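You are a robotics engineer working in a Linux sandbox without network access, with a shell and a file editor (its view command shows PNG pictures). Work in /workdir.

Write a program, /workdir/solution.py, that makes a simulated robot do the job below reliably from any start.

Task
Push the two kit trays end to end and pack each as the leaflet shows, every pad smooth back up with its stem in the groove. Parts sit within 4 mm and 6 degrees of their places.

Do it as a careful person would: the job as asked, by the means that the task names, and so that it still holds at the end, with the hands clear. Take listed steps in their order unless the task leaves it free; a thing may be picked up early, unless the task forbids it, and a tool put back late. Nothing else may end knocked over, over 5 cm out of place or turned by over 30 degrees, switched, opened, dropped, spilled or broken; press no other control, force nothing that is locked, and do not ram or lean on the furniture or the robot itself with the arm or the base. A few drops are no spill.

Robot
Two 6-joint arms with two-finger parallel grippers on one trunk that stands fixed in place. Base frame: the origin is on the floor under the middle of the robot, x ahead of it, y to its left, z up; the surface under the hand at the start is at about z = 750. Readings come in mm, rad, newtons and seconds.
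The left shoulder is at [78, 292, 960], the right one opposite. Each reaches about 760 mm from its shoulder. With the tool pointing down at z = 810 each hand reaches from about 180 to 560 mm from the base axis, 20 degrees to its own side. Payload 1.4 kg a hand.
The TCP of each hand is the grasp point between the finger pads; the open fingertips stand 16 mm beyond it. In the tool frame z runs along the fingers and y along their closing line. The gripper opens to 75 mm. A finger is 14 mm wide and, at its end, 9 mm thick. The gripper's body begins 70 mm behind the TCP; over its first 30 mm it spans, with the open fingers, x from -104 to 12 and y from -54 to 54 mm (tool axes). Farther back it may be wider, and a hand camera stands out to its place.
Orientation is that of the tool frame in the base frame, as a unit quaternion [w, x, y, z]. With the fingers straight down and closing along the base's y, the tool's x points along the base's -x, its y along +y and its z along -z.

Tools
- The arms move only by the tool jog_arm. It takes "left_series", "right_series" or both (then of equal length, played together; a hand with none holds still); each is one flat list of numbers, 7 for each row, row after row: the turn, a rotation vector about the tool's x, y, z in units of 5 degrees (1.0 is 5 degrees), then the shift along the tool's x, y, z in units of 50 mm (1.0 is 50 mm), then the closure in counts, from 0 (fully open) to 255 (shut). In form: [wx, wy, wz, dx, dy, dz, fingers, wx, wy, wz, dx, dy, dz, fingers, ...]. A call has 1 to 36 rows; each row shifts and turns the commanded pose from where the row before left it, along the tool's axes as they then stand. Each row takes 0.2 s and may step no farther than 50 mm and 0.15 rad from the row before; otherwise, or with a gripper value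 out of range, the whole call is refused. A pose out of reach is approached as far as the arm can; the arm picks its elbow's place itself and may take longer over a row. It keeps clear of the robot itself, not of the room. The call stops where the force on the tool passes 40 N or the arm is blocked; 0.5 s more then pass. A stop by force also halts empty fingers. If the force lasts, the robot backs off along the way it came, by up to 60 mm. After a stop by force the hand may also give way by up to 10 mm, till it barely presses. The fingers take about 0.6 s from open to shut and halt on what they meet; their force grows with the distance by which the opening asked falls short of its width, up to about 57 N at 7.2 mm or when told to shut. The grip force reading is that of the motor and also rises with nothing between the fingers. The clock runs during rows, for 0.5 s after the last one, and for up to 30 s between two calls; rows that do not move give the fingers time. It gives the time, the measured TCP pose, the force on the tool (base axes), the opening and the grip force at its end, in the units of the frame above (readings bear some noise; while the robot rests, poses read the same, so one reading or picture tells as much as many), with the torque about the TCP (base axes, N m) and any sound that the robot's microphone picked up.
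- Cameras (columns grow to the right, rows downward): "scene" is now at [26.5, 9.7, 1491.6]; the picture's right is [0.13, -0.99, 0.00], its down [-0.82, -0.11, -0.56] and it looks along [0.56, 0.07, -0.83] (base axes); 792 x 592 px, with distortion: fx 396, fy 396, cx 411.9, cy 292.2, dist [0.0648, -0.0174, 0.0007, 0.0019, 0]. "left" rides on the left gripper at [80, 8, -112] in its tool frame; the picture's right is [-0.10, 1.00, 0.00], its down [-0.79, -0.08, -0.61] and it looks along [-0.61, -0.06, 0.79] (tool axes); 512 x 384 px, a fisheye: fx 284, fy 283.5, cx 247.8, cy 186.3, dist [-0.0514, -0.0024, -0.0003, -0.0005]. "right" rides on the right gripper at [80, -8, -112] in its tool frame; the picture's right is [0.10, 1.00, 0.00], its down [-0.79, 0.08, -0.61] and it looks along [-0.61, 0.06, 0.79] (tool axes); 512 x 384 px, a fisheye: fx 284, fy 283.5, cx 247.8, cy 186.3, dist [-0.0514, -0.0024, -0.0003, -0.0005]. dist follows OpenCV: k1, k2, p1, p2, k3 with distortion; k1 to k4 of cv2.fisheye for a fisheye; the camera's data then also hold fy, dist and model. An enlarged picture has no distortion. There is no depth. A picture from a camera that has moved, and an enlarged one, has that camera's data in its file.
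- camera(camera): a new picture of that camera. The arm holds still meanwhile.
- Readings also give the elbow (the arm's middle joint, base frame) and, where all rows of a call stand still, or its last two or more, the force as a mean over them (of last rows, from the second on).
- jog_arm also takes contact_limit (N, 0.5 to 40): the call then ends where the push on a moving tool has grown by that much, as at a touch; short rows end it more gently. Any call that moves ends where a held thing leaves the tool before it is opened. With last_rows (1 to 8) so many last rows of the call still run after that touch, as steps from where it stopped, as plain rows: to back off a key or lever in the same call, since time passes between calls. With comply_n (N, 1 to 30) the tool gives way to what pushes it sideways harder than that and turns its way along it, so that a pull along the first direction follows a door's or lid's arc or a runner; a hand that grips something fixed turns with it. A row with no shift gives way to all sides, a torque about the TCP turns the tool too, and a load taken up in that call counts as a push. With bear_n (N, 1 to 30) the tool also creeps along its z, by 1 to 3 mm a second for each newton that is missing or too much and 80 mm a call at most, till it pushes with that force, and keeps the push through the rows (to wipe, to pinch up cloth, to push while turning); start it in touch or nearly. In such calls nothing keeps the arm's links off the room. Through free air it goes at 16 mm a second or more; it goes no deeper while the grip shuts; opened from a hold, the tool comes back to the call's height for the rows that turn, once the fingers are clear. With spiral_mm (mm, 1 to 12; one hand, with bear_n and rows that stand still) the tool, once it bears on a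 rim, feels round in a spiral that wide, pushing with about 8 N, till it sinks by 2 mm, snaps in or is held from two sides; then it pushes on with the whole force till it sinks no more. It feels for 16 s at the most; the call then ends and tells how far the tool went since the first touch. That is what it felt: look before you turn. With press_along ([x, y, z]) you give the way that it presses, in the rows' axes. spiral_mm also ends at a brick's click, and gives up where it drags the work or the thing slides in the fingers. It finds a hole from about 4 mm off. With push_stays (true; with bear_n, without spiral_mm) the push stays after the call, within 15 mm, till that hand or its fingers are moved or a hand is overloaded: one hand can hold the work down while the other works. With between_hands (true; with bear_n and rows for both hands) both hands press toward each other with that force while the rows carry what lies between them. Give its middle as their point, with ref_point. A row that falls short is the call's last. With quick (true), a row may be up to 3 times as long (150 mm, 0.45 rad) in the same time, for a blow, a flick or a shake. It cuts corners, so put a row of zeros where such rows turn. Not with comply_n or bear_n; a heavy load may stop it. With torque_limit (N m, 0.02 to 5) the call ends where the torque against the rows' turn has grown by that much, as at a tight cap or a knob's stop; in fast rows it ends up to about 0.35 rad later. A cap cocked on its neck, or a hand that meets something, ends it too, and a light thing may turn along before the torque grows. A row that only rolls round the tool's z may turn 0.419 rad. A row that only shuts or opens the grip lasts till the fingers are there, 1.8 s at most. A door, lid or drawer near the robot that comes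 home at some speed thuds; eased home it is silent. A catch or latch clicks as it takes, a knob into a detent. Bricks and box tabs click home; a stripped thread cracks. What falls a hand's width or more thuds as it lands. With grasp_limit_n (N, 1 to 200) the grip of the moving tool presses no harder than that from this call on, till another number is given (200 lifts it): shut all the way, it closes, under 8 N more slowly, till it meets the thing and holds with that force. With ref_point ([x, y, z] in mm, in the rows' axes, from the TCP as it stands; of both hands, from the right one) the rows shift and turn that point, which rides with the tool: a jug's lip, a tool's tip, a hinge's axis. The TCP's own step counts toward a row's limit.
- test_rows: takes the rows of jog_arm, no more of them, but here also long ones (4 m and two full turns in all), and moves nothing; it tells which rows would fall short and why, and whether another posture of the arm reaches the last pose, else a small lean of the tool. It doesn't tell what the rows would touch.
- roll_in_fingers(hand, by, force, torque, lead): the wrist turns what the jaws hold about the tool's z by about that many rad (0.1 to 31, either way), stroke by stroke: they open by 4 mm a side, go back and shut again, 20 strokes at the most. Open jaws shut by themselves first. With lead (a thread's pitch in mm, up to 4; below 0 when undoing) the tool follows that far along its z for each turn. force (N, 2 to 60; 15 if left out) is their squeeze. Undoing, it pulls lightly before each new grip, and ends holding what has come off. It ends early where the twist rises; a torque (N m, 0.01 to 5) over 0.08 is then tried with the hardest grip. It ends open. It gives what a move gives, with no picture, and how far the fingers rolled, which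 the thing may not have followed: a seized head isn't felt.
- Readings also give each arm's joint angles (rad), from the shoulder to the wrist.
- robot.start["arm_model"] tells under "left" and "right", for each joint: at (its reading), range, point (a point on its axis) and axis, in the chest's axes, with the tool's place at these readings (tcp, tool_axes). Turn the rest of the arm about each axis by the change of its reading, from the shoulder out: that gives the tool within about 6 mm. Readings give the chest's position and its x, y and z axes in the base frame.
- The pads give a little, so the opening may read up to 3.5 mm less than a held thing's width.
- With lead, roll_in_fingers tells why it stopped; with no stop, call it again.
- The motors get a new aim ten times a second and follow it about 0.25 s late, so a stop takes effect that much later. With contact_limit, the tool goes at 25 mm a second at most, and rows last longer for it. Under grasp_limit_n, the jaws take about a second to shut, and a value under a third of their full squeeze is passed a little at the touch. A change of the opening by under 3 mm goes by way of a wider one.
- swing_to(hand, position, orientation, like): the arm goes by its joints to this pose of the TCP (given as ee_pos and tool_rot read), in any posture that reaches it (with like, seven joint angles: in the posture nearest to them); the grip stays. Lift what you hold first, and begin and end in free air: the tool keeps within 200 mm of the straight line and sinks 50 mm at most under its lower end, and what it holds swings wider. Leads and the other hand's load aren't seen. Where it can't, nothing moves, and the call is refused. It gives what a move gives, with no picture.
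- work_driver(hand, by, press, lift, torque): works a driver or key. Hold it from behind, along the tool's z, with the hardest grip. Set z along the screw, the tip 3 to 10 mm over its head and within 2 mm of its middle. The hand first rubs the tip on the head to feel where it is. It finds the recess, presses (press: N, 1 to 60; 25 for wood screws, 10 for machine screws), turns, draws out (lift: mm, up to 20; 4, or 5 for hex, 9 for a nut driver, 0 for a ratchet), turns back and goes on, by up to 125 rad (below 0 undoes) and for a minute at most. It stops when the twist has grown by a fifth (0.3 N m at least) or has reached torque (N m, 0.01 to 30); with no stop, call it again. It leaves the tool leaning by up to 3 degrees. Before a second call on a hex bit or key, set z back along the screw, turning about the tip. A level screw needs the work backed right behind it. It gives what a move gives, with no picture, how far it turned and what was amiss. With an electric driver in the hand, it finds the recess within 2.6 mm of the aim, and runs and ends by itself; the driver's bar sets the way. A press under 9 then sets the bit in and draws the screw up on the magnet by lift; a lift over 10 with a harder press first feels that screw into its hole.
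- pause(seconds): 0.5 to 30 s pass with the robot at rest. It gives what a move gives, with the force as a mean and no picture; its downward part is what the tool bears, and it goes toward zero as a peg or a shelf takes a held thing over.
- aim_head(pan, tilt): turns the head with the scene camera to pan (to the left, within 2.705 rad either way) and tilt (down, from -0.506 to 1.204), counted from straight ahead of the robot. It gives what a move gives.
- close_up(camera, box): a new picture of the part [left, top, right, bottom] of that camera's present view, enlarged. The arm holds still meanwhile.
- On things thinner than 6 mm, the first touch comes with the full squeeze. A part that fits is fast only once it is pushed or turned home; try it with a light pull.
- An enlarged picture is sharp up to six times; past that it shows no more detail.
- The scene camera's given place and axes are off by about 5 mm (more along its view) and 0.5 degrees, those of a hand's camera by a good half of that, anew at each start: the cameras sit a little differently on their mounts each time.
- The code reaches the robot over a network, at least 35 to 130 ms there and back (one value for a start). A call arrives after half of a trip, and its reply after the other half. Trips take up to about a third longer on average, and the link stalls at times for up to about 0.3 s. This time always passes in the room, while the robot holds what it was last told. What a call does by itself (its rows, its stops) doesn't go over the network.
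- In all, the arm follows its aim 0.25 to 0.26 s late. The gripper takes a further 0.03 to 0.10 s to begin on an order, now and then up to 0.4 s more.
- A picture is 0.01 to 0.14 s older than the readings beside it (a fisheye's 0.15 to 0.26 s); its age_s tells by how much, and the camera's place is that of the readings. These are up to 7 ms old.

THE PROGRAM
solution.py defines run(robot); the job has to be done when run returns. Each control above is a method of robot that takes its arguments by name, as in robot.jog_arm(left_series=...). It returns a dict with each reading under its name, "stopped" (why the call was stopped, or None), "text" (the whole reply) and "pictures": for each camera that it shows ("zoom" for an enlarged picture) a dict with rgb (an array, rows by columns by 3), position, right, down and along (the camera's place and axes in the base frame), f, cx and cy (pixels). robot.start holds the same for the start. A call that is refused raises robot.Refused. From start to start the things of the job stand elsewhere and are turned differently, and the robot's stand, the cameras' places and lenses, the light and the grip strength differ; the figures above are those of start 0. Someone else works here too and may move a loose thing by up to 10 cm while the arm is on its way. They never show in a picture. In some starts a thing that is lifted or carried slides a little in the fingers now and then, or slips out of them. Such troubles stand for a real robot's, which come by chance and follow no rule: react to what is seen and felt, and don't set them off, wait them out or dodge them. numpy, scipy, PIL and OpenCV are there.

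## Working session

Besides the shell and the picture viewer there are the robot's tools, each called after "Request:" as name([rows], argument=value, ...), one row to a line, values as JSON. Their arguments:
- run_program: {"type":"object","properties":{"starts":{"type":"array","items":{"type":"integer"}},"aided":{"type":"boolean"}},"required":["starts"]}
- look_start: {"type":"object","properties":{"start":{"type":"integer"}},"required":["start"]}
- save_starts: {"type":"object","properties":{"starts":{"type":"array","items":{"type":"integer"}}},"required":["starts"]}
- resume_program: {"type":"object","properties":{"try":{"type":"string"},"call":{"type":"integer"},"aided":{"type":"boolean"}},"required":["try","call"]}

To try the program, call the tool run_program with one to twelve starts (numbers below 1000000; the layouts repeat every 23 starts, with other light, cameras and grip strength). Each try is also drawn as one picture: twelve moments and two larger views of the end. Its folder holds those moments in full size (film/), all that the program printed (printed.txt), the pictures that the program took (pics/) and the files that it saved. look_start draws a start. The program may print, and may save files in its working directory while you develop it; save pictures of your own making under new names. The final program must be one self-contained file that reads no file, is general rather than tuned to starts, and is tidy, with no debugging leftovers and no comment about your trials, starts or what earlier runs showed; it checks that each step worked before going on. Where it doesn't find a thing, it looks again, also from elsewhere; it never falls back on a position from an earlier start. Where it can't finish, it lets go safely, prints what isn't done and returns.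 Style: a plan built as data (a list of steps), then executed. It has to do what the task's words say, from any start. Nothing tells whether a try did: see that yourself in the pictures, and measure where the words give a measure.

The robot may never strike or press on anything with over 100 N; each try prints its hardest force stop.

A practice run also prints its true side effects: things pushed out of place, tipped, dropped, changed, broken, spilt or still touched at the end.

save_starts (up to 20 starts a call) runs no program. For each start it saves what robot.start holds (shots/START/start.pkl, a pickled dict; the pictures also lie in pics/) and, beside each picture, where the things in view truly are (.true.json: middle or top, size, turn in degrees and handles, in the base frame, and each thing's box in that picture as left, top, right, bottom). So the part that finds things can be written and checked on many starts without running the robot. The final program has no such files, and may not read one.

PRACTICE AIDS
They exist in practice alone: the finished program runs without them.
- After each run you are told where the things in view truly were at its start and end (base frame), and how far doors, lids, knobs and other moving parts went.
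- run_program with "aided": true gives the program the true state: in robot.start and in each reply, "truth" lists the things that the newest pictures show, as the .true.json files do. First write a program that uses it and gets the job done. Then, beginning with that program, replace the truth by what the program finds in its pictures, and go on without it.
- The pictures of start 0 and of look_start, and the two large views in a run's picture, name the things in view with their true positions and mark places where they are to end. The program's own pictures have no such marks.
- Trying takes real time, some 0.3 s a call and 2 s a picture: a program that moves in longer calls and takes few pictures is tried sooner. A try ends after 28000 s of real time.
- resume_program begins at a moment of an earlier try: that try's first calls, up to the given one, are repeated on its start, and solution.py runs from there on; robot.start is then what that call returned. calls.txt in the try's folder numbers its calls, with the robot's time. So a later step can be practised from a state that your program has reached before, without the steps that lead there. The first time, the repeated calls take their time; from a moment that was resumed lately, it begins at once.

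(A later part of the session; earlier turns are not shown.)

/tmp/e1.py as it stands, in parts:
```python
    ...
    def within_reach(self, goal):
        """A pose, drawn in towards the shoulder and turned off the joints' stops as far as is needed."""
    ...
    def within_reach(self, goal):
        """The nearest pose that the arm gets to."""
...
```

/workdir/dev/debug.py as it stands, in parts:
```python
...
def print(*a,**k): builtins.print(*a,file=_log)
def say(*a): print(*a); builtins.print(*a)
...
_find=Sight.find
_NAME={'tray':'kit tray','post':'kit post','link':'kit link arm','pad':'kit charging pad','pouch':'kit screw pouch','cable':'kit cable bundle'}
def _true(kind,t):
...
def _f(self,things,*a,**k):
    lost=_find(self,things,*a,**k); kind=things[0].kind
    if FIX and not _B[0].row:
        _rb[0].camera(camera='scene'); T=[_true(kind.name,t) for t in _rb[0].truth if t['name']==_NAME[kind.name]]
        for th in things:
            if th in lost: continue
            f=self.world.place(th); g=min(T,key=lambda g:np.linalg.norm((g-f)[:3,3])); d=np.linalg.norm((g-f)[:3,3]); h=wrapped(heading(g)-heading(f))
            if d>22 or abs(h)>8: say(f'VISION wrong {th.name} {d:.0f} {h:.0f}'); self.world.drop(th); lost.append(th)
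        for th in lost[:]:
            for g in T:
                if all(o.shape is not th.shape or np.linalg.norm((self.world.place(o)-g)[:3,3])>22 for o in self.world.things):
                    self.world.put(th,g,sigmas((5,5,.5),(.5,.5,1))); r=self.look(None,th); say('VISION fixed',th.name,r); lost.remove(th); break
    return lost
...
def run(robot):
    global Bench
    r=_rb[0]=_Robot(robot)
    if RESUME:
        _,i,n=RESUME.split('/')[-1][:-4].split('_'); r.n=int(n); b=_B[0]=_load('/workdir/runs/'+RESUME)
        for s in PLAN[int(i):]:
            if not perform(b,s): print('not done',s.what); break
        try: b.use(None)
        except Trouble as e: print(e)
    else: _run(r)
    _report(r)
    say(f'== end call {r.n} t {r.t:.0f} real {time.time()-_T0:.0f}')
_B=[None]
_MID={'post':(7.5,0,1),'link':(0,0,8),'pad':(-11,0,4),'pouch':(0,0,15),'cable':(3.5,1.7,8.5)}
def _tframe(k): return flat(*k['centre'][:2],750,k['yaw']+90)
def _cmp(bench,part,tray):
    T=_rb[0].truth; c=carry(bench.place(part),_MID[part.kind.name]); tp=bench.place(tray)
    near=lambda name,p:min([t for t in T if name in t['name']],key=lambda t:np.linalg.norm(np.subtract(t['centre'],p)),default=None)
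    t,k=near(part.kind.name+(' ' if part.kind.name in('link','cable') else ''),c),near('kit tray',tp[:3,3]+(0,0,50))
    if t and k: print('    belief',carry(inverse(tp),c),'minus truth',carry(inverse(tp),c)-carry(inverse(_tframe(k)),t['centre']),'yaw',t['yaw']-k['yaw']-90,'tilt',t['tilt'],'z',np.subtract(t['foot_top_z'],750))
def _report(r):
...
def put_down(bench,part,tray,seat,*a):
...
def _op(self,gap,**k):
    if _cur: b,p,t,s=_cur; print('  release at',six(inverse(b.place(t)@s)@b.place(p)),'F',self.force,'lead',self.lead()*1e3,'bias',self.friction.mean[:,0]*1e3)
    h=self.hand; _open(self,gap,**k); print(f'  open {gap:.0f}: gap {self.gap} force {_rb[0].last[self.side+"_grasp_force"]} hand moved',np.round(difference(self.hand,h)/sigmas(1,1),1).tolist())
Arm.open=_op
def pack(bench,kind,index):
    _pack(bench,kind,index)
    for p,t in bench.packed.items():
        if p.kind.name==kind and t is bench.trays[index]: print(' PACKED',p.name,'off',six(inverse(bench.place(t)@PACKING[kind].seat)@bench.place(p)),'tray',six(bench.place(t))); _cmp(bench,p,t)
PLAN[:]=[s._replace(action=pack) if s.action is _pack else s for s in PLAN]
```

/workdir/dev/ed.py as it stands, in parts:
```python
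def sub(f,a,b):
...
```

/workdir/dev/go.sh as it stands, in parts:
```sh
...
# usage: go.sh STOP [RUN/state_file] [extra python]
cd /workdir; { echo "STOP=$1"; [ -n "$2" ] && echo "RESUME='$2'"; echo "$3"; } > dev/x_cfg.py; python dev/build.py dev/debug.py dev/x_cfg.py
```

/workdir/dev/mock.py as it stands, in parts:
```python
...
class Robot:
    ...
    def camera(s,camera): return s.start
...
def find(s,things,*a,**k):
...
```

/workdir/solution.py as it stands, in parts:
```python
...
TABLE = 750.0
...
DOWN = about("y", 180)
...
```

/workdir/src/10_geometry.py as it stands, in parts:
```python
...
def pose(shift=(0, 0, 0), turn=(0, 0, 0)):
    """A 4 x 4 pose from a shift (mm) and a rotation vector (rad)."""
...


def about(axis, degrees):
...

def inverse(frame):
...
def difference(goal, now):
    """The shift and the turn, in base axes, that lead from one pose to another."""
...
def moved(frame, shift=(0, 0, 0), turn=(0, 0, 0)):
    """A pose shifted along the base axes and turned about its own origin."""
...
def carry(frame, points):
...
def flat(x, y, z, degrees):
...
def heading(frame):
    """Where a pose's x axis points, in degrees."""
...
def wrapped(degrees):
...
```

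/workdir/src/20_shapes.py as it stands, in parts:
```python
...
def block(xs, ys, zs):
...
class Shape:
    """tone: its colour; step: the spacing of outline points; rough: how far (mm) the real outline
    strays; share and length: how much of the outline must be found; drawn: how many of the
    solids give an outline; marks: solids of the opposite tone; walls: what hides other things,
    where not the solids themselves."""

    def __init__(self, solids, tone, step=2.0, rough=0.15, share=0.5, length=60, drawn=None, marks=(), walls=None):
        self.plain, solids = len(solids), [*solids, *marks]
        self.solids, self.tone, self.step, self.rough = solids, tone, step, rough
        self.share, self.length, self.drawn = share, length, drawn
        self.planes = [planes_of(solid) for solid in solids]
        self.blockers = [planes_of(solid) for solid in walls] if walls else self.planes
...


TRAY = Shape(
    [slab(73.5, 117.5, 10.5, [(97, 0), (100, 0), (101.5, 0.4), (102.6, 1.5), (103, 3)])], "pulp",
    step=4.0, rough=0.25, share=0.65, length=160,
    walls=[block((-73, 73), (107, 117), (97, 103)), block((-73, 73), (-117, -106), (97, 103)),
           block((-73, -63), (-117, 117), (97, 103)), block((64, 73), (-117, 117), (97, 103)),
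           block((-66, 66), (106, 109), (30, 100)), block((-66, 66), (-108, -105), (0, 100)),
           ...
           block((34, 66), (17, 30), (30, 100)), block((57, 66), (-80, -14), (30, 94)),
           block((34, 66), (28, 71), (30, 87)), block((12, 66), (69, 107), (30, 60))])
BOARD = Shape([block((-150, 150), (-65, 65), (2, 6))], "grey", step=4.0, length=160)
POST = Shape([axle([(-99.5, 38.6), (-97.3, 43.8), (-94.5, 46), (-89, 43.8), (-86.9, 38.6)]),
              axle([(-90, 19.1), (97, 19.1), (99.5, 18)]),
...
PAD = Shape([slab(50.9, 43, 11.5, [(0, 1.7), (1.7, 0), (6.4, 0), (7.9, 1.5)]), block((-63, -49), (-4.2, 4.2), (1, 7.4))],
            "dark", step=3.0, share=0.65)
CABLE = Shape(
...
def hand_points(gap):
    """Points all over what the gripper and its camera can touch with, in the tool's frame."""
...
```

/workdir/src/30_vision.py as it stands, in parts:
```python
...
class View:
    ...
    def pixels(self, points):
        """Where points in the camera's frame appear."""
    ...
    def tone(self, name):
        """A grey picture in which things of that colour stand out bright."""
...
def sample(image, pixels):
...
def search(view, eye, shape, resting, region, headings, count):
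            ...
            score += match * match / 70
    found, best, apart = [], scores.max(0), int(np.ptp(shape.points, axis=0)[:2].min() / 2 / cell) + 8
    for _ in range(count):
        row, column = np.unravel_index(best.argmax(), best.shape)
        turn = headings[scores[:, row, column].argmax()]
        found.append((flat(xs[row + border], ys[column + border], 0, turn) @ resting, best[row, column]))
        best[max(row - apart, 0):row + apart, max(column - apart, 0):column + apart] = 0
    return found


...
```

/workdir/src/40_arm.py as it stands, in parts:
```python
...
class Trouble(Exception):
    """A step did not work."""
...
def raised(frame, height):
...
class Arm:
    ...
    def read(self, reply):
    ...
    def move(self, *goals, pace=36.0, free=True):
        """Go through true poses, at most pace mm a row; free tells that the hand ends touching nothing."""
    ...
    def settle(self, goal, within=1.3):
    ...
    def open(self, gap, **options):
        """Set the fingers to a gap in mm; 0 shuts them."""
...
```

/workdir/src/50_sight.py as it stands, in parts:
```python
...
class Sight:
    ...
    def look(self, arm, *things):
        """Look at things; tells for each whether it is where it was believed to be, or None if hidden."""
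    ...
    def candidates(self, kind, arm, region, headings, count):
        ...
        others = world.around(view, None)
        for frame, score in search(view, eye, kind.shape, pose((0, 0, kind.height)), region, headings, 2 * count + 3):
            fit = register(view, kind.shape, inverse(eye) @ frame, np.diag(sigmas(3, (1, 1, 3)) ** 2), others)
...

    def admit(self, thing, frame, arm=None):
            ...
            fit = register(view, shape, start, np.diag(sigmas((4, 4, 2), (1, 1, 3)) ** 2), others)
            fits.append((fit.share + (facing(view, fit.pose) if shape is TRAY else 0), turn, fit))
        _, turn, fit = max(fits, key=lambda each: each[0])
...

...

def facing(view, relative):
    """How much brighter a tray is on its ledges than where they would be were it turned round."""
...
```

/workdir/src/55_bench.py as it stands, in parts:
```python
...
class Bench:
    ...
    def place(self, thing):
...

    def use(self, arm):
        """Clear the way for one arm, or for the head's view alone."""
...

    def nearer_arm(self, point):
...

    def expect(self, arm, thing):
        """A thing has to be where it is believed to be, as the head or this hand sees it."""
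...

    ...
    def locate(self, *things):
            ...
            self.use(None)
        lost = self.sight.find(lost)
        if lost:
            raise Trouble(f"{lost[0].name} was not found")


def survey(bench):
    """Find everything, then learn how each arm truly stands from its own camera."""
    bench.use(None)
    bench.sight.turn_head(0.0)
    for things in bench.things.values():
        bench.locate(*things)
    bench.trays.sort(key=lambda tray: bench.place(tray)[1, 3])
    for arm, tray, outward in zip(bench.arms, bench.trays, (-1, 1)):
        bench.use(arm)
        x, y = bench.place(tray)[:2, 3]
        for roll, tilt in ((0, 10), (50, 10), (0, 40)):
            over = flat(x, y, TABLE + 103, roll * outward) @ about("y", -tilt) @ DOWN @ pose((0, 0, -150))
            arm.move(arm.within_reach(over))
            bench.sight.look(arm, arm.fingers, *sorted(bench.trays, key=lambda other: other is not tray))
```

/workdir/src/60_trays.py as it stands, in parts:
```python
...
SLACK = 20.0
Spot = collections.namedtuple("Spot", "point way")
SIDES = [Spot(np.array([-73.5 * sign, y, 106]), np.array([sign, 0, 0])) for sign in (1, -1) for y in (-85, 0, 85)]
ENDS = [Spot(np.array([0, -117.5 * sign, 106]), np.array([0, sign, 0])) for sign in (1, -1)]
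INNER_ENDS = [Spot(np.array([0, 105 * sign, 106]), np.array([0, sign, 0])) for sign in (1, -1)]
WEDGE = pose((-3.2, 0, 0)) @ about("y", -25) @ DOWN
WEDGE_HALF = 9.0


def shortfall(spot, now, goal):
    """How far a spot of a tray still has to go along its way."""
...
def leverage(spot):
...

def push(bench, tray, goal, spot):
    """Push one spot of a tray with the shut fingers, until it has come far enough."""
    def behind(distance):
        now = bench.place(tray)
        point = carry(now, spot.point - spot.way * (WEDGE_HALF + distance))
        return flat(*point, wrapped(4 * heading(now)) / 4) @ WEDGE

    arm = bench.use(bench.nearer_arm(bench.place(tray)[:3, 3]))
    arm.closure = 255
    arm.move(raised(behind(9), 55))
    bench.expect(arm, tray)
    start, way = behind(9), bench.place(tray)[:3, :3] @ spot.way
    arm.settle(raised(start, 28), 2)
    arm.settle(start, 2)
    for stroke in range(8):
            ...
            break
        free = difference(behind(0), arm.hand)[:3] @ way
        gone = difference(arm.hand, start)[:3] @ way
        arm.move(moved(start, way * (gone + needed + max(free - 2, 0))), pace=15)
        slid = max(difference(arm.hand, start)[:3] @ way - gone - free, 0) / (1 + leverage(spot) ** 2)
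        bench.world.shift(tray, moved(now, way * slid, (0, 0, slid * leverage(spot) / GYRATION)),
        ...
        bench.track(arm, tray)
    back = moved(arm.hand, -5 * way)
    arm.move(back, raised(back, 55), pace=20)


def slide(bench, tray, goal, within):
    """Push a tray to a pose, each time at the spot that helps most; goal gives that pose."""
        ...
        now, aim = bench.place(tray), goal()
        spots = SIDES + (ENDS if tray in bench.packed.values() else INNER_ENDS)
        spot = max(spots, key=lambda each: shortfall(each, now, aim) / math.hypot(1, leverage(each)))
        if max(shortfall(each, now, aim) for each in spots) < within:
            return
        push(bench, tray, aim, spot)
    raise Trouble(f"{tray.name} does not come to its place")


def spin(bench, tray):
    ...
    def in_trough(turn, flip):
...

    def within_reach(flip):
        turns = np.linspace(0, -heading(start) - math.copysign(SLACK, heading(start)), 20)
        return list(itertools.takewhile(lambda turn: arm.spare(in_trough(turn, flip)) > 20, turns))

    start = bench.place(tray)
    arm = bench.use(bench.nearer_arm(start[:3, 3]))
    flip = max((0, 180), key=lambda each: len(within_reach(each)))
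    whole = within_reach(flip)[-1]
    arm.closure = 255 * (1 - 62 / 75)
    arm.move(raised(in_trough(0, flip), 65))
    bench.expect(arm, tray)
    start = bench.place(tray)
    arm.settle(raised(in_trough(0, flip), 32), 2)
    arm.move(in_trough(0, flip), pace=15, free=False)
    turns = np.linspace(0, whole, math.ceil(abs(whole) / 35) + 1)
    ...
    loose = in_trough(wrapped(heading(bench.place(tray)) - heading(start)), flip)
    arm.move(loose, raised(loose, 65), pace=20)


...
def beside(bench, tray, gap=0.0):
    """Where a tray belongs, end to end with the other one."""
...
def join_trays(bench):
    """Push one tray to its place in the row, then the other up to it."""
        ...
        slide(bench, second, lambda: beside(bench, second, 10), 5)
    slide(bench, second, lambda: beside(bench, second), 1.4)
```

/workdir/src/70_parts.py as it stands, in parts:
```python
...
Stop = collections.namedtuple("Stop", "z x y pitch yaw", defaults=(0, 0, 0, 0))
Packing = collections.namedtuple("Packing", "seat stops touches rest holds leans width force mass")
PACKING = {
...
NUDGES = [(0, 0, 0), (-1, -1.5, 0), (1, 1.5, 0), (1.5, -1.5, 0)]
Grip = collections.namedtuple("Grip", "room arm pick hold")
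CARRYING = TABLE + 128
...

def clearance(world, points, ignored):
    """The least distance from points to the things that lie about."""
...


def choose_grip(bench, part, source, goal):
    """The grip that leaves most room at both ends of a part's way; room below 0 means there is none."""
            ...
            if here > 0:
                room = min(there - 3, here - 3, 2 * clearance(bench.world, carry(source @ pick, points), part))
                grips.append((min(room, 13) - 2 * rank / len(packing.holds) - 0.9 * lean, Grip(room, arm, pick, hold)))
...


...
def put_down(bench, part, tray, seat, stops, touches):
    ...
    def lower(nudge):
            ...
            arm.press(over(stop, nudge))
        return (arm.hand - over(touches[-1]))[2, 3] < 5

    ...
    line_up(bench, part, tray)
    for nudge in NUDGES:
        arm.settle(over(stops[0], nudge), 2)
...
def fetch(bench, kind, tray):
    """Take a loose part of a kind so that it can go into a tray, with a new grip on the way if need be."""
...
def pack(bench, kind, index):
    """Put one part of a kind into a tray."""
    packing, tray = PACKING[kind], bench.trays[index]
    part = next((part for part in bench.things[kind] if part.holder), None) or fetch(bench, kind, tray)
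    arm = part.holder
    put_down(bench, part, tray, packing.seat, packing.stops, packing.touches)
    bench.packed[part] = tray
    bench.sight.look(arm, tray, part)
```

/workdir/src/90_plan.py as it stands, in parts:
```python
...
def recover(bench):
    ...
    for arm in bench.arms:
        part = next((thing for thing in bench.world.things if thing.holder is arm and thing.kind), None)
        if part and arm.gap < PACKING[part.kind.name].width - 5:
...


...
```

```bash
cd /workdir/dev; export PYTHONPATH=/workdir/dev; python /tmp/e1.py; cat > /tmp/e2.py <<'EOF'
from ed import sub
T='src/60_trays.py'
sub(T,'''SIDES = [Spot(np.array([-73.5 * sign, y, 106]), np.array([sign, 0, 0])) for sign in (1, -1) for y in (-85, 0, 85)]
ENDS = [Spot(np.array([0, -117.5 * sign, 106]), np.array([0, sign, 0])) for sign in (1, -1)]
INNER_ENDS = [Spot(np.array([0, 105 * sign, 106]), np.array([0, sign, 0])) for sign in (1, -1)]
''','''SIDES = [Spot(np.array([-73.5 * sign, y, 106]), np.array([sign, 0, 0])) for sign in (1, -1) for y in (-85, 0, 85)]
ENDS = [Spot(np.array([0, -117.5 * sign, 106]), np.array([0, sign, 0])) for sign in (1, -1)]
INNER_SIDES = [Spot(np.array([x, y, 106]), np.array([np.sign(x), 0, 0]))
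               for x, y in ((-63, 49), (-32, 5), (-63, -86), (64, 89), (11.5, 12), (64, -92))]
INNER_ENDS = [Spot(np.array([0, 105 * sign, 106]), np.array([0, sign, 0])) for sign in (1, -1)]
''')
sub(T,'''def push(bench, tray, goal, spot):
    """Push one spot of a tray with the shut fingers, until it has come far enough."""
    def behind(distance):
        now = bench.place(tray)
        point = carry(now, spot.point - spot.way * (WEDGE_HALF + distance))
        return flat(*point, wrapped(4 * heading(now)) / 4) @ WEDGE

    arm = bench.use(bench.nearer_arm(bench.place(tray)[:3, 3]))
    arm.closure = 255
    arm.move(raised(behind(9), 55))
    bench.expect(arm, tray)
    start, way = behind(9), bench.place(tray)[:3, :3] @ spot.way
    arm.settle(raised(start, 28), 2)
''','''def behind(spot, now, distance):
    """The pose of the shut fingers at some distance before a spot of a tray."""
    point = carry(now, spot.point - spot.way * (WEDGE_HALF + distance))
    return flat(*point, wrapped(4 * heading(now)) / 4) @ WEDGE


def pusher(bench, tray, spot):
    """The arm that gets to a spot of a tray, if any; the nearer one is preferred."""
    now = bench.place(tray)
    start = behind(spot, now, 9)
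    if bench.clearance(carry(start, np.vstack([hand_points(0), block((-7, 7), (-8, 8), (8, 16))])), tray) < 3:
        return None
    able = [arm for arm in bench.arms if min(arm.spare(start), arm.spare(raised(start, 32))) > 4]
    return min(able, key=lambda arm: arm is not bench.nearer_arm(now[:3, 3]), default=None)


def push(bench, tray, goal, spot):
    """Push one spot of a tray with the shut fingers, until it has come far enough."""
    arm = bench.use(pusher(bench, tray, spot))
    arm.closure = 255
    arm.move(arm.within_reach(raised(behind(spot, bench.place(tray), 9), 55)))
    bench.expect(arm, tray)
    start, way = behind(spot, bench.place(tray), 9), bench.place(tray)[:3, :3] @ spot.way
    arm.settle(raised(start, 28), 2)
''')
sub(T,'''difference(behind(0), arm.hand)''','''difference(behind(spot, now, 0), arm.hand)''')
sub(T,'''        arm.move(moved(start, way * (gone + needed + max(free - 2, 0))), pace=15)
''','''        arm.move(arm.within_reach(moved(start, way * (gone + needed + max(free - 2, 0)))), pace=15)
''')
sub(T,'''    back = moved(arm.hand, -5 * way)
    arm.move(back, raised(back, 55), pace=20)
''','''    back = moved(arm.hand, -5 * way)
    arm.move(back, raised(back, 25), arm.within_reach(raised(back, 55)), pace=20)
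''')
sub(T,'''        spots = SIDES + (ENDS if tray in bench.packed.values() else INNER_ENDS)
        spot = max(spots, key=lambda each: shortfall(each, now, aim) / math.hypot(1, leverage(each)))
        if max(shortfall(each, now, aim) for each in spots) < within:
            return
        push(bench, tray, aim, spot)
''','''        if max(shortfall(spot, now, aim) for spot in SIDES + ENDS) < within:
            return
        usual, spare = (SIDES + ENDS, []) if tray in bench.packed.values() else (SIDES + INNER_ENDS, INNER_SIDES)
        uses = [(weight * shortfall(spot, now, aim) / math.hypot(1, leverage(spot)), spot)
                for spots, weight in ((usual, 1), (spare, 0.7)) for spot in spots]
        uses.sort(key=lambda use: -use[0])
        spot = next((spot for use, spot in uses if use > 0.5 and pusher(bench, tray, spot)), None)
        if spot is None:
            break
        push(bench, tray, aim, spot)
''')
sub(T,'''    def within_reach(flip):
        turns = np.linspace(0, -heading(start) - math.copysign(SLACK, heading(start)), 20)
        return list(itertools.takewhile(lambda turn: arm.spare(in_trough(turn, flip)) > 20, turns))

    start = bench.place(tray)
    arm = bench.use(bench.nearer_arm(start[:3, 3]))
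    flip = max((0, 180), key=lambda each: len(within_reach(each)))
    whole = within_reach(flip)[-1]
    arm.closure = 255 * (1 - 62 / 75)
    arm.move(raised(in_trough(0, flip), 65))
''','''    def within_reach(flip):
        turns = np.linspace(0, -heading(start) - math.copysign(SLACK, heading(start)), 20)
        return list(itertools.takewhile(
            lambda turn: min(arm.spare(raised(in_trough(turn, flip), height)) for height in (0, 32)) > 20, turns))

    start = bench.place(tray)
    arm = bench.use(bench.nearer_arm(start[:3, 3]))
    flip = max((0, 180), key=lambda each: len(within_reach(each)))
    if len(within_reach(flip)) < 2:
        raise Trouble(f"{tray.name} can't be turned where it stands")
    whole = within_reach(flip)[-1]
    arm.closure = 255 * (1 - 62 / 75)
    arm.move(arm.within_reach(raised(in_trough(0, flip), 65)))
''')
sub(T,'''    arm.move(loose, raised(loose, 65), pace=20)
''','''    arm.move(loose, raised(loose, 30), arm.within_reach(raised(loose, 65)), pace=20)
''')
sub(T,'''    slide(bench, second, lambda: beside(bench, second), 1.4)
''','''    slide(bench, second, lambda: beside(bench, second), 1.4)


def keep_joined(bench):
    """Push the trays together again if they have come apart."""
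    tray = bench.trays[0]
    if max(shortfall(spot, bench.place(tray), beside(bench, tray)) for spot in SIDES + ENDS) > 3:
        bench.use(None)
        join_trays(bench)
''')
B='src/55_bench.py'
sub(B,'''    def expect(self, arm, thing):''','''    def clearance(self, points, ignored):
        """The least distance from points to the things that lie about."""
        least = 50.0
        for thing in self.world.things:
            if thing is not ignored and not thing.holder:
                local = carry(inverse(self.place(thing)), points)
                local = local[np.linalg.norm(local - thing.shape.middle, axis=1) < 180]
                for planes in thing.shape.blockers if len(local) else ():
                    least = min(least, (local @ planes[:, :3].T + planes[:, 3]).max(1).min())
        return least

    def expect(self, arm, thing):''')
P='src/70_parts.py'
t=open('/workdir/'+P).read(); a=t.index('def clearance(world'); b=t.index('def choose_grip'); open('/workdir/'+P,'w').write(t[:a]+t[b:])
sub(P,'clearance(bench.world, carry(','bench.clearance(carry(')
t=open('/workdir/'+P).read(); a=t.index('Packing = collections'); b=t.index('Grip = collections')
open('/workdir/'+P,'w').write(t[:a]+'''Packing = collections.namedtuple("Packing", "seat stops touches slack nudges rest holds leans width force mass")
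ALONG, AROUND = [(0, 0, 0), (-1.2, 0, 0), (1.2, 0, 0)], [(0, 0, 0), (-1, -1.5, 0), (1, 1.5, 0), (1.5, -1.5, 0)]
PACKING = {
    "post": Packing(
        seat=pose((-10.6, 1.5, 53.3)) @ about("y", -3),
        stops=[Stop(100), Stop(68), Stop(34), Stop(9)], touches=[Stop(-2)], slack=9, nudges=AROUND, rest=None,
        holds=holds((0.5, 44.9, 22), (38, 40, 35, 30)) + holds((-5, 44.9, 25), (38, 40, 42, 44)), leans=[0],
        width=24, force=200, mass=0.37),
    "link": Packing(
        seat=pose((44.7, -40.5, 74)),
        stops=[Stop(34, x=1.2, y=-1.7), Stop(19, x=1.2, y=-1.7)], touches=[Stop(11, x=0.5, y=1)], slack=5,
        nudges=AROUND, rest=pose((-48, -20, 100)),
        holds=holds((0, 0, 9.2), (15, 20, 25, 10, 30, 5, 35, 40, 45), (90, -90)), leans=[0],
        width=17, force=40, mass=0.05),
    "pad": Packing(
        seat=pose((14, -27.8, 95)),
        stops=[Stop(22, x=-2.5, pitch=6.5), Stop(8, x=-2.5, pitch=6.5)],
        touches=[Stop(5, x=-2.5, pitch=6.5), Stop(5, x=2.5, pitch=6.5), Stop(2.3, x=2, pitch=2.5)], slack=5,
        nudges=ALONG, rest=None,
        holds=holds((-62.5, 0, 2.5), (30, 35, 40, 45, 50)) + holds((-65, 0, 2.5), (24, 18)) + holds((-66.5, 0, 2.5), (12, 6)),
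        leans=[0], width=8.4, force=200, mass=0.08),
    "pouch": Packing(
        seat=pose((-27.3, -76.7, 84.5)) @ about("y", -13) @ pose((0, 0, -15)),
        stops=[Stop(42, x=-0.5, y=-1.8, pitch=10), Stop(24, x=-0.5, y=-1.8, pitch=10), Stop(8, x=-1, y=-1.8, pitch=10)],
        touches=[Stop(3, x=-3.5, y=-1.3, pitch=3), Stop(0, x=-3.5, y=-1.3, pitch=3)], slack=4, nudges=AROUND, rest=None,
        holds=holds((-26, 0, 23.5), (7, 12, 2)), leans=[0, 3, 6, 9, 12, 15, 18], width=6, force=30, mass=0.01),
    "cable": Packing(
        seat=pose((13, 88, 71)) @ about("y", 10.5),
        stops=[Stop(46), Stop(31)], touches=[Stop(27, y=-1.5)], slack=5, nudges=AROUND, rest=pose((14, -27.8, 104.5)),
        holds=holds((-3, 0.5, 3.5), (20, 25, 15, 30, 10, 35)), leans=[0, 4, 8], width=17, force=25, mass=0.02)}
'''+t[b:])
sub(P,'[2, 3] < 5','[2, 3] < packing.slack')
sub(P,'in NUDGES:','in packing.nudges:')
sub(P,'''    packing, tray = PACKING[kind], bench.trays[index]
    part = next((part for part in bench.things[kind] if part.holder), None) or fetch(bench, kind, tray)
    arm = part.holder
    put_down(bench, part, tray, packing.seat, packing.stops, packing.touches)
    bench.packed[part] = tray
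    bench.sight.look(arm, tray, part)
''','''    packing, tray = PACKING[kind], bench.trays[index]
    part = next((part for part in bench.things[kind] if part.holder), None)
    if not part:
        keep_joined(bench)
        part = fetch(bench, kind, tray)
    arm = part.holder
    put_down(bench, part, tray, packing.seat, packing.stops, packing.touches)
    bench.packed[part] = tray
    bench.sight.look(arm, tray, part)
    bench.sight.look(None, *bench.trays, part)
''')
sub('dev/debug.py',"'cable':(3.5,1.7,8.5)","'cable':(-.5,.8,7)")
sub('dev/debug.py',"""    h=self.hand; _open(self,gap,**k);""","""    if _cur and _rb[0].truth: _rb[0].camera(camera='scene'); _cmp(b,p,t,'before')
    h=self.hand; _open(self,gap,**k)
    if _cur and _rb[0].truth: _rb[0].camera(camera='scene'); _cmp(b,p,t,'after')
    pass;""")
sub('dev/debug.py',"def _cmp(bench,part,tray):","def _cmp(bench,part,tray,tag='belief'):")
sub('dev/debug.py',"""print('    belief',carry(inverse(tp),c),'minus truth',carry(inverse(tp),c)-carry(inverse(_tframe(k)),t['centre']),'yaw',t['yaw']-k['yaw']-90,'tilt',t['tilt'],'z',np.subtract(t['foot_top_z'],750))""",
"""print(f'    {tag} {part.kind.name} true',carry(inverse(_tframe(k)),t['centre']),'belief err',carry(inverse(tp),c)-carry(inverse(_tframe(k)),t['centre']),'yaw',wrapped(t['yaw']-k['yaw']-90),'tilt',t['tilt'],'z',np.subtract(t['foot_top_z'],750))""")
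sub('dev/debug.py',"_cmp(bench,p,t)\nPLAN","_cmp(bench,p,t,'packed')\nPLAN")
EOF
python /tmp/e2.py; python mock.py 2>&1 | cut -c1-260
```

```text
Traceback (most recent call last):
  File "/workdir/dev/mock.py", line 2, in <module>
    from S import *
  File "/workdir/dev/S.py", line 3, in <module>
    for _f in sorted(glob.glob('/workdir/src/*.py')): exec(compile(open(_f).read(),_f,'exec'))
                                                      ~~~~^^^^^^^^^^^^^^^^^^^^^^^^^^^^^^^^^^^^
  File "/workdir/src/10_geometry.py", line 7, in <module>
    import cv2
ModuleNotFoundError: No module named 'cv2'
```

```bash
cd /workdir/dev; time python mock.py 2>&1 | cut -c1-260
```

```text
0 calls 214 rows 1555 p p p p p p p post:l17/38 post:l6/40 link:r6/27 link:r37/12 pad:l32/30 pad:l16/30 pouch:r10/12 pouch:r13/7 cable:r25/15 cable:l17/35 cable:r6/20
1 calls 197 rows 1486 p p p p post:l23/38 post:r23/38 link:r8/20 link:r16/12 pad:l28/30 pad:l14/30 pouch:r40/7 pouch:r20/7 cable:r18/30 cable:l35/20 cable:r53/20
2 calls 221 rows 1639 p p p p p p post:l31/38 post:r31/38 link:r15/12 link:r13/12 link:r43/12 pad:l14/12 pad:l8/50 pouch:r13/12 pouch:r17/12 cable:r25/20 cable:l35/20 cable:r72/20
3 calls 239 rows 1828 p p p p p p post:l23/38 post:r27/38 link:r14/8 link:l23/24 link:r31/12 pad:l42/30 pad:l17/45 pouch:r15/12 pouch:r20/12 cable:r16/30 cable:l35/20 cable:r39/20
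4 calls 238 rows 1936 p p p p p p post:l23/38 post:r21/38 link:r22/24 link:l38/12 link:r39/12 pad:l32/30 pad:l22/35 pouch:r15/12 pouch:r20/7 cable:r25/20 cable:l9/35 cable:r22/25
5 calls 204 rows 1509 p p p p p post:l15/30 post:r15/30 link:r11/8 link:r15/12 pad:l21/12 pad:l15/30 pouch:r40/7 pouch:r15/12 cable:r25/20 cable:l35/20 cable:r90/20
6 calls 214 rows 1606 p p p p p p p post:l23/38 post:r31/38 link:r20/20 link:r27/12 pad:l19/30 pad:l18/40 pouch:r38/7 pouch:r18/7 cable:r15/10 cable:l13/35 cable:r68/20
7 calls 216 rows 1565 p p p p p post:l15/30 post:r15/30 link:r9/4 link:r27/12 link:r14/12 pad:l21/12 pad:l16/30 pouch:r38/7 pouch:r19/7 cable:r33/20 cable:l35/20 cable:r31/20
8 calls 229 rows 1780 p p p p p p post:l23/38 post:r24/38 link:r22/16 link:r15/12 pad:l28/30 pad:l22/40 pouch:r18/7 pouch:r13/12 cable:r25/20 cable:l19/35 cable:r79/20
9 calls 214 rows 1714 p p p p p p post:l17/38 post:r17/38 link:r15/24 link:r34/12 pad:l13/24 pad:l29/30 pouch:r33/7 pouch:r22/7 cable:r16/20 cable:l18/30 cable:r13/20
10 calls 203 rows 1535 p p p p p post:l23/38 post:r21/38 link:r4/31 link:r49/12 pad:l47/30 pad:l19/35 pouch:r14/12 pouch:r18/7 cable:r18/20 cable:l20/35 cable:r5/20
11 calls 203 rows 1513 p p p p p post:l31/38 post:r31/38 link:r13/12 link:r44/12 pad:l21/12 pad:l5/50 pouch:r13/7 pouch:r11/12 cable:r24/20 cable:l35/20 cable:r66/20
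12 calls 212 rows 1588 p p p p post:l15/30 post:r15/30 link:r3/4 link:l29/12 link:r15/8 pad:l21/12 pad:l34/30 pouch:r40/7 pouch:r39/7 cable:r16/20 cable:l35/20 cable:r87/20
13 calls 224 rows 1630 p p p p p p post:l23/38 post:r31/38 link:r16/8 link:l14/24 link:r33/12 pad:l73/30 pad:l24/50 pouch:r16/12 pouch:r21/12 cable:r24/35 cable:l35/20 cable:r27/20
14 calls 224 rows 1747 p p p p p p post:l23/38 post:r31/38 link:r13/24 link:r32/12 pad:l21/12 pad:l35/30 pouch:r27/7 pouch:r19/7 cable:r25/20 cable:l23/30 cable:r39/20
15 calls 224 rows 1654 p p p p p p post:l15/30 post:r15/30 link:r18/4 link:l38/12 link:r14/4 pad:l21/12 pad:l49/30 pouch:r40/7 pouch:r42/7 cable:r31/20 cable:l16/20 cable:r76/20
16 calls 203 rows 1526 p p p p p post:l23/38 post:r21/38 link:r9/31 link:r50/12 pad:l64/30 pad:l19/35 pouch:r15/12 pouch:r20/7 cable:r25/20 cable:l20/35 cable:r16/25
17 calls 203 rows 1523 p p p p p post:l23/38 post:r21/38 link:r9/31 link:r51/12 pad:l63/30 pad:l19/35 pouch:r15/12 pouch:r20/7 cable:r30/20 cable:l20/35 cable:r22/25
18 calls 230 rows 1765 p p p p p p p post:l17/38 post:r7/40 link:r20/35 link:r17/12 pad:l45/30 pad:l20/35 pouch:r13/12 pouch:r20/7 cable:r12/10 cable:l21/35 cable:r16/35
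19 calls 224 rows 1745 p p p p p p post:l23/38 post:r21/38 link:r23/24 link:l38/12 link:r40/12 pad:l52/30 pad:l14/35 pouch:r22/12 pouch:r15/12 cable:r25/20 cable:l18/35 cable:r26/25
20 calls 198 rows 1487 p p p p post:l23/38 post:r23/38 link:r10/20 link:r15/12 pad:l21/30 pad:l15/30 pouch:r34/7 pouch:r13/7 cable:r18/30 cable:l35/20 cable:r52/20
21 calls 230 rows 1801 p p p p p p p post:l23/38 post:r21/38 link:r23/31 link:r21/12 pad:l56/30 pad:l15/30 pouch:r21/12 pouch:r14/7 cable:r25/20 cable:l16/35 cable:r19/20
22 calls 218 rows 1641 p p p p p post:l23/38 post:r31/38 link:r13/8 link:l14/24 link:r34/12 pad:l44/30 pad:l23/50 pouch:r17/12 pouch:r15/7 cable:r24/35 cable:l35/20 cable:r24/20
real	4m3.797s
user	4m30.395s
sys	0m0.314s
```

```bash
cd /workdir/dev; python - <<'EOF'
from ed import sub
V='src/30_vision.py'
sub(V,'''    found, best, apart = [], scores.max(0), int(np.ptp(shape.points, axis=0)[:2].min() / 2 / cell) + 8
''','''    found, best, apart = [], scores.max(0), 0.35 * np.ptp(shape.points, axis=0)[:2] + 5
    places = ground[border:border + rows, border:border + columns]
''')
sub(V,'''        found.append((flat(xs[row + border], ys[column + border], 0, turn) @ resting, best[row, column]))
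        best[max(row - apart, 0):row + apart, max(column - apart, 0):column + apart] = 0
''','''        frame = flat(*places[row, column, :2], 0, turn)
        found.append((frame @ resting, best[row, column]))
        best[(np.abs(carry(inverse(frame), places)[..., :2]) < apart).all(-1)] = 0
''')
S='src/20_shapes.py'
sub(S,'''    where not the solids themselves."""

    def __init__(self, solids, tone, step=2.0, rough=0.15, share=0.5, length=60, drawn=None, marks=(), walls=None):
''','''    where not the solids themselves; telltale: points that have its tone only if it is the right
    way round."""

    def __init__(self, solids, tone, step=2.0, rough=0.15, share=0.5, length=60, drawn=None, marks=(), walls=None,
                 telltale=None):
''')
sub(S,"self.share, self.length, self.drawn = share, length, drawn","self.share, self.length, self.drawn, self.telltale = share, length, drawn, telltale")
sub(S,'''block((12, 66), (69, 107), (30, 60))])
BOARD = Shape([block((-150, 150), (-65, 65), (2, 6))], "grey", step=4.0, length=160)
''','''block((12, 66), (69, 107), (30, 60))],
    telltale=np.vstack([block(np.r_[-58:-38:4], np.r_[-60:-38:4, -16:22:4], [100]),
                        block(np.r_[17:32:4], np.r_[-72:-48:4], [95])]))
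''')
sub(S,'''"dark", step=3.0, share=0.65)''','''"dark", step=3.0, share=0.65, telltale=block(np.r_[-61:-54:2], (-2, 0, 2), [7]))''')
G='src/50_sight.py'
sub(G,"(facing(view, fit.pose) if shape is TRAY else 0)","facing(view, shape, fit.pose)")
t=open('/workdir/'+G).read(); a=t.index('def facing(')
open('/workdir/'+G,'w').write(t[:a]+'''def facing(view, shape, relative):
    """How much better a shape's telltale points show its tone than they would were it turned round."""
    if shape.telltale is None:
        return 0
    here, opposite = (sample(view.tone(shape.tone), view.pixels(carry(relative @ about("z", turn), shape.telltale))[None]).mean()
                      for turn in (0, 180))
    return 3 * (here - opposite) / (abs(here) + abs(opposite) + 10)
''')
sub(G,"2 * count + 3","2 * count + 5")
B='src/55_bench.py'
sub(B,'''        lost = self.sight.find(lost)
        if lost:
            raise Trouble(f"{lost[0].name} was not found")
''','''        lost = self.sight.find(lost)
        lost = lost and self.search_by_hand(lost)
        if lost:
            raise Trouble(f"{lost[0].name} was not found")

    def search_by_hand(self, lost):
        """Go over a kind's region with a hand's camera; returns the things that are still missing."""
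        (near, far), ys = lost[0].kind.region
        free = [arm for arm in self.arms if not self.held(arm)]
        for x, y in itertools.product(np.arange(near + 70, far + 50, 120), np.arange(ys[0] + 180, ys[1], 360)):
            arm = self.use(min(free, key=lambda each: each is not self.nearer_arm((x, y))))
            arm.closure = 0
            arm.move(arm.within_reach(pose((x, y, TABLE + 225)) @ DOWN))
            lost = self.sight.find(lost, arm, ((x - 75, x + 75), (y - 180, y + 180)))
            if not lost:
                break
        self.use(None)
        return lost
''')
sub(B,'''    def use(self, arm):''','''    def held(self, arm):
        """The part that an arm holds, if any."""
        return next((thing for thing in self.world.things if thing.holder is arm and thing.kind), None)

    def use(self, arm):''')
sub('src/90_plan.py',"next((thing for thing in bench.world.things if thing.holder is arm and thing.kind), None)","bench.held(arm)")
sub('dev/debug.py',"if FIX and not _B[0].row:","if FIX and not _B[0].row and a:")
sub('dev/debug.py',"""    lost=_find(self,things,*a,**k); kind=things[0].kind
""","""    lost=_find(self,things,*a,**k); kind=things[0].kind
    if lost: say('VISION missed',len(lost),kind.name,'hand' if a else 'head')
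    if _rb[0].truth:
        _rb[0].camera(camera='scene'); T=[_true(kind.name,t) for t in _rb[0].truth if t['name']==_NAME[kind.name]]
        for th in things:
            if th in lost or not T: continue
            f=self.world.place(th); g=min(T,key=lambda g:np.linalg.norm((g-f)[:3,3])); d=np.linalg.norm((g-f)[:3,3]); h=wrapped(heading(g)-heading(f))
            if d>22 or abs(h)>8: say(f'VISION wrong {th.name} {d:.0f} {h:.0f}')
""")
EOF
./go.sh 99 "" "RETRY=True; GOON=True"; python -c "import ast;ast.parse(open('/workdir/solution.py').read())"; python mock.py 4 | cut -c1-200
```

```text
1735 lines
4 calls 238 rows 1936 p p p p p p post:l23/38 post:r21/38 link:r22/24 link:l38/12 link:r39/12 pad:l32/30 pad:l22/35 pouch:r15/12 pouch:r20/7 cable:r25/20 cable:l9/35 cable:r22/25
```

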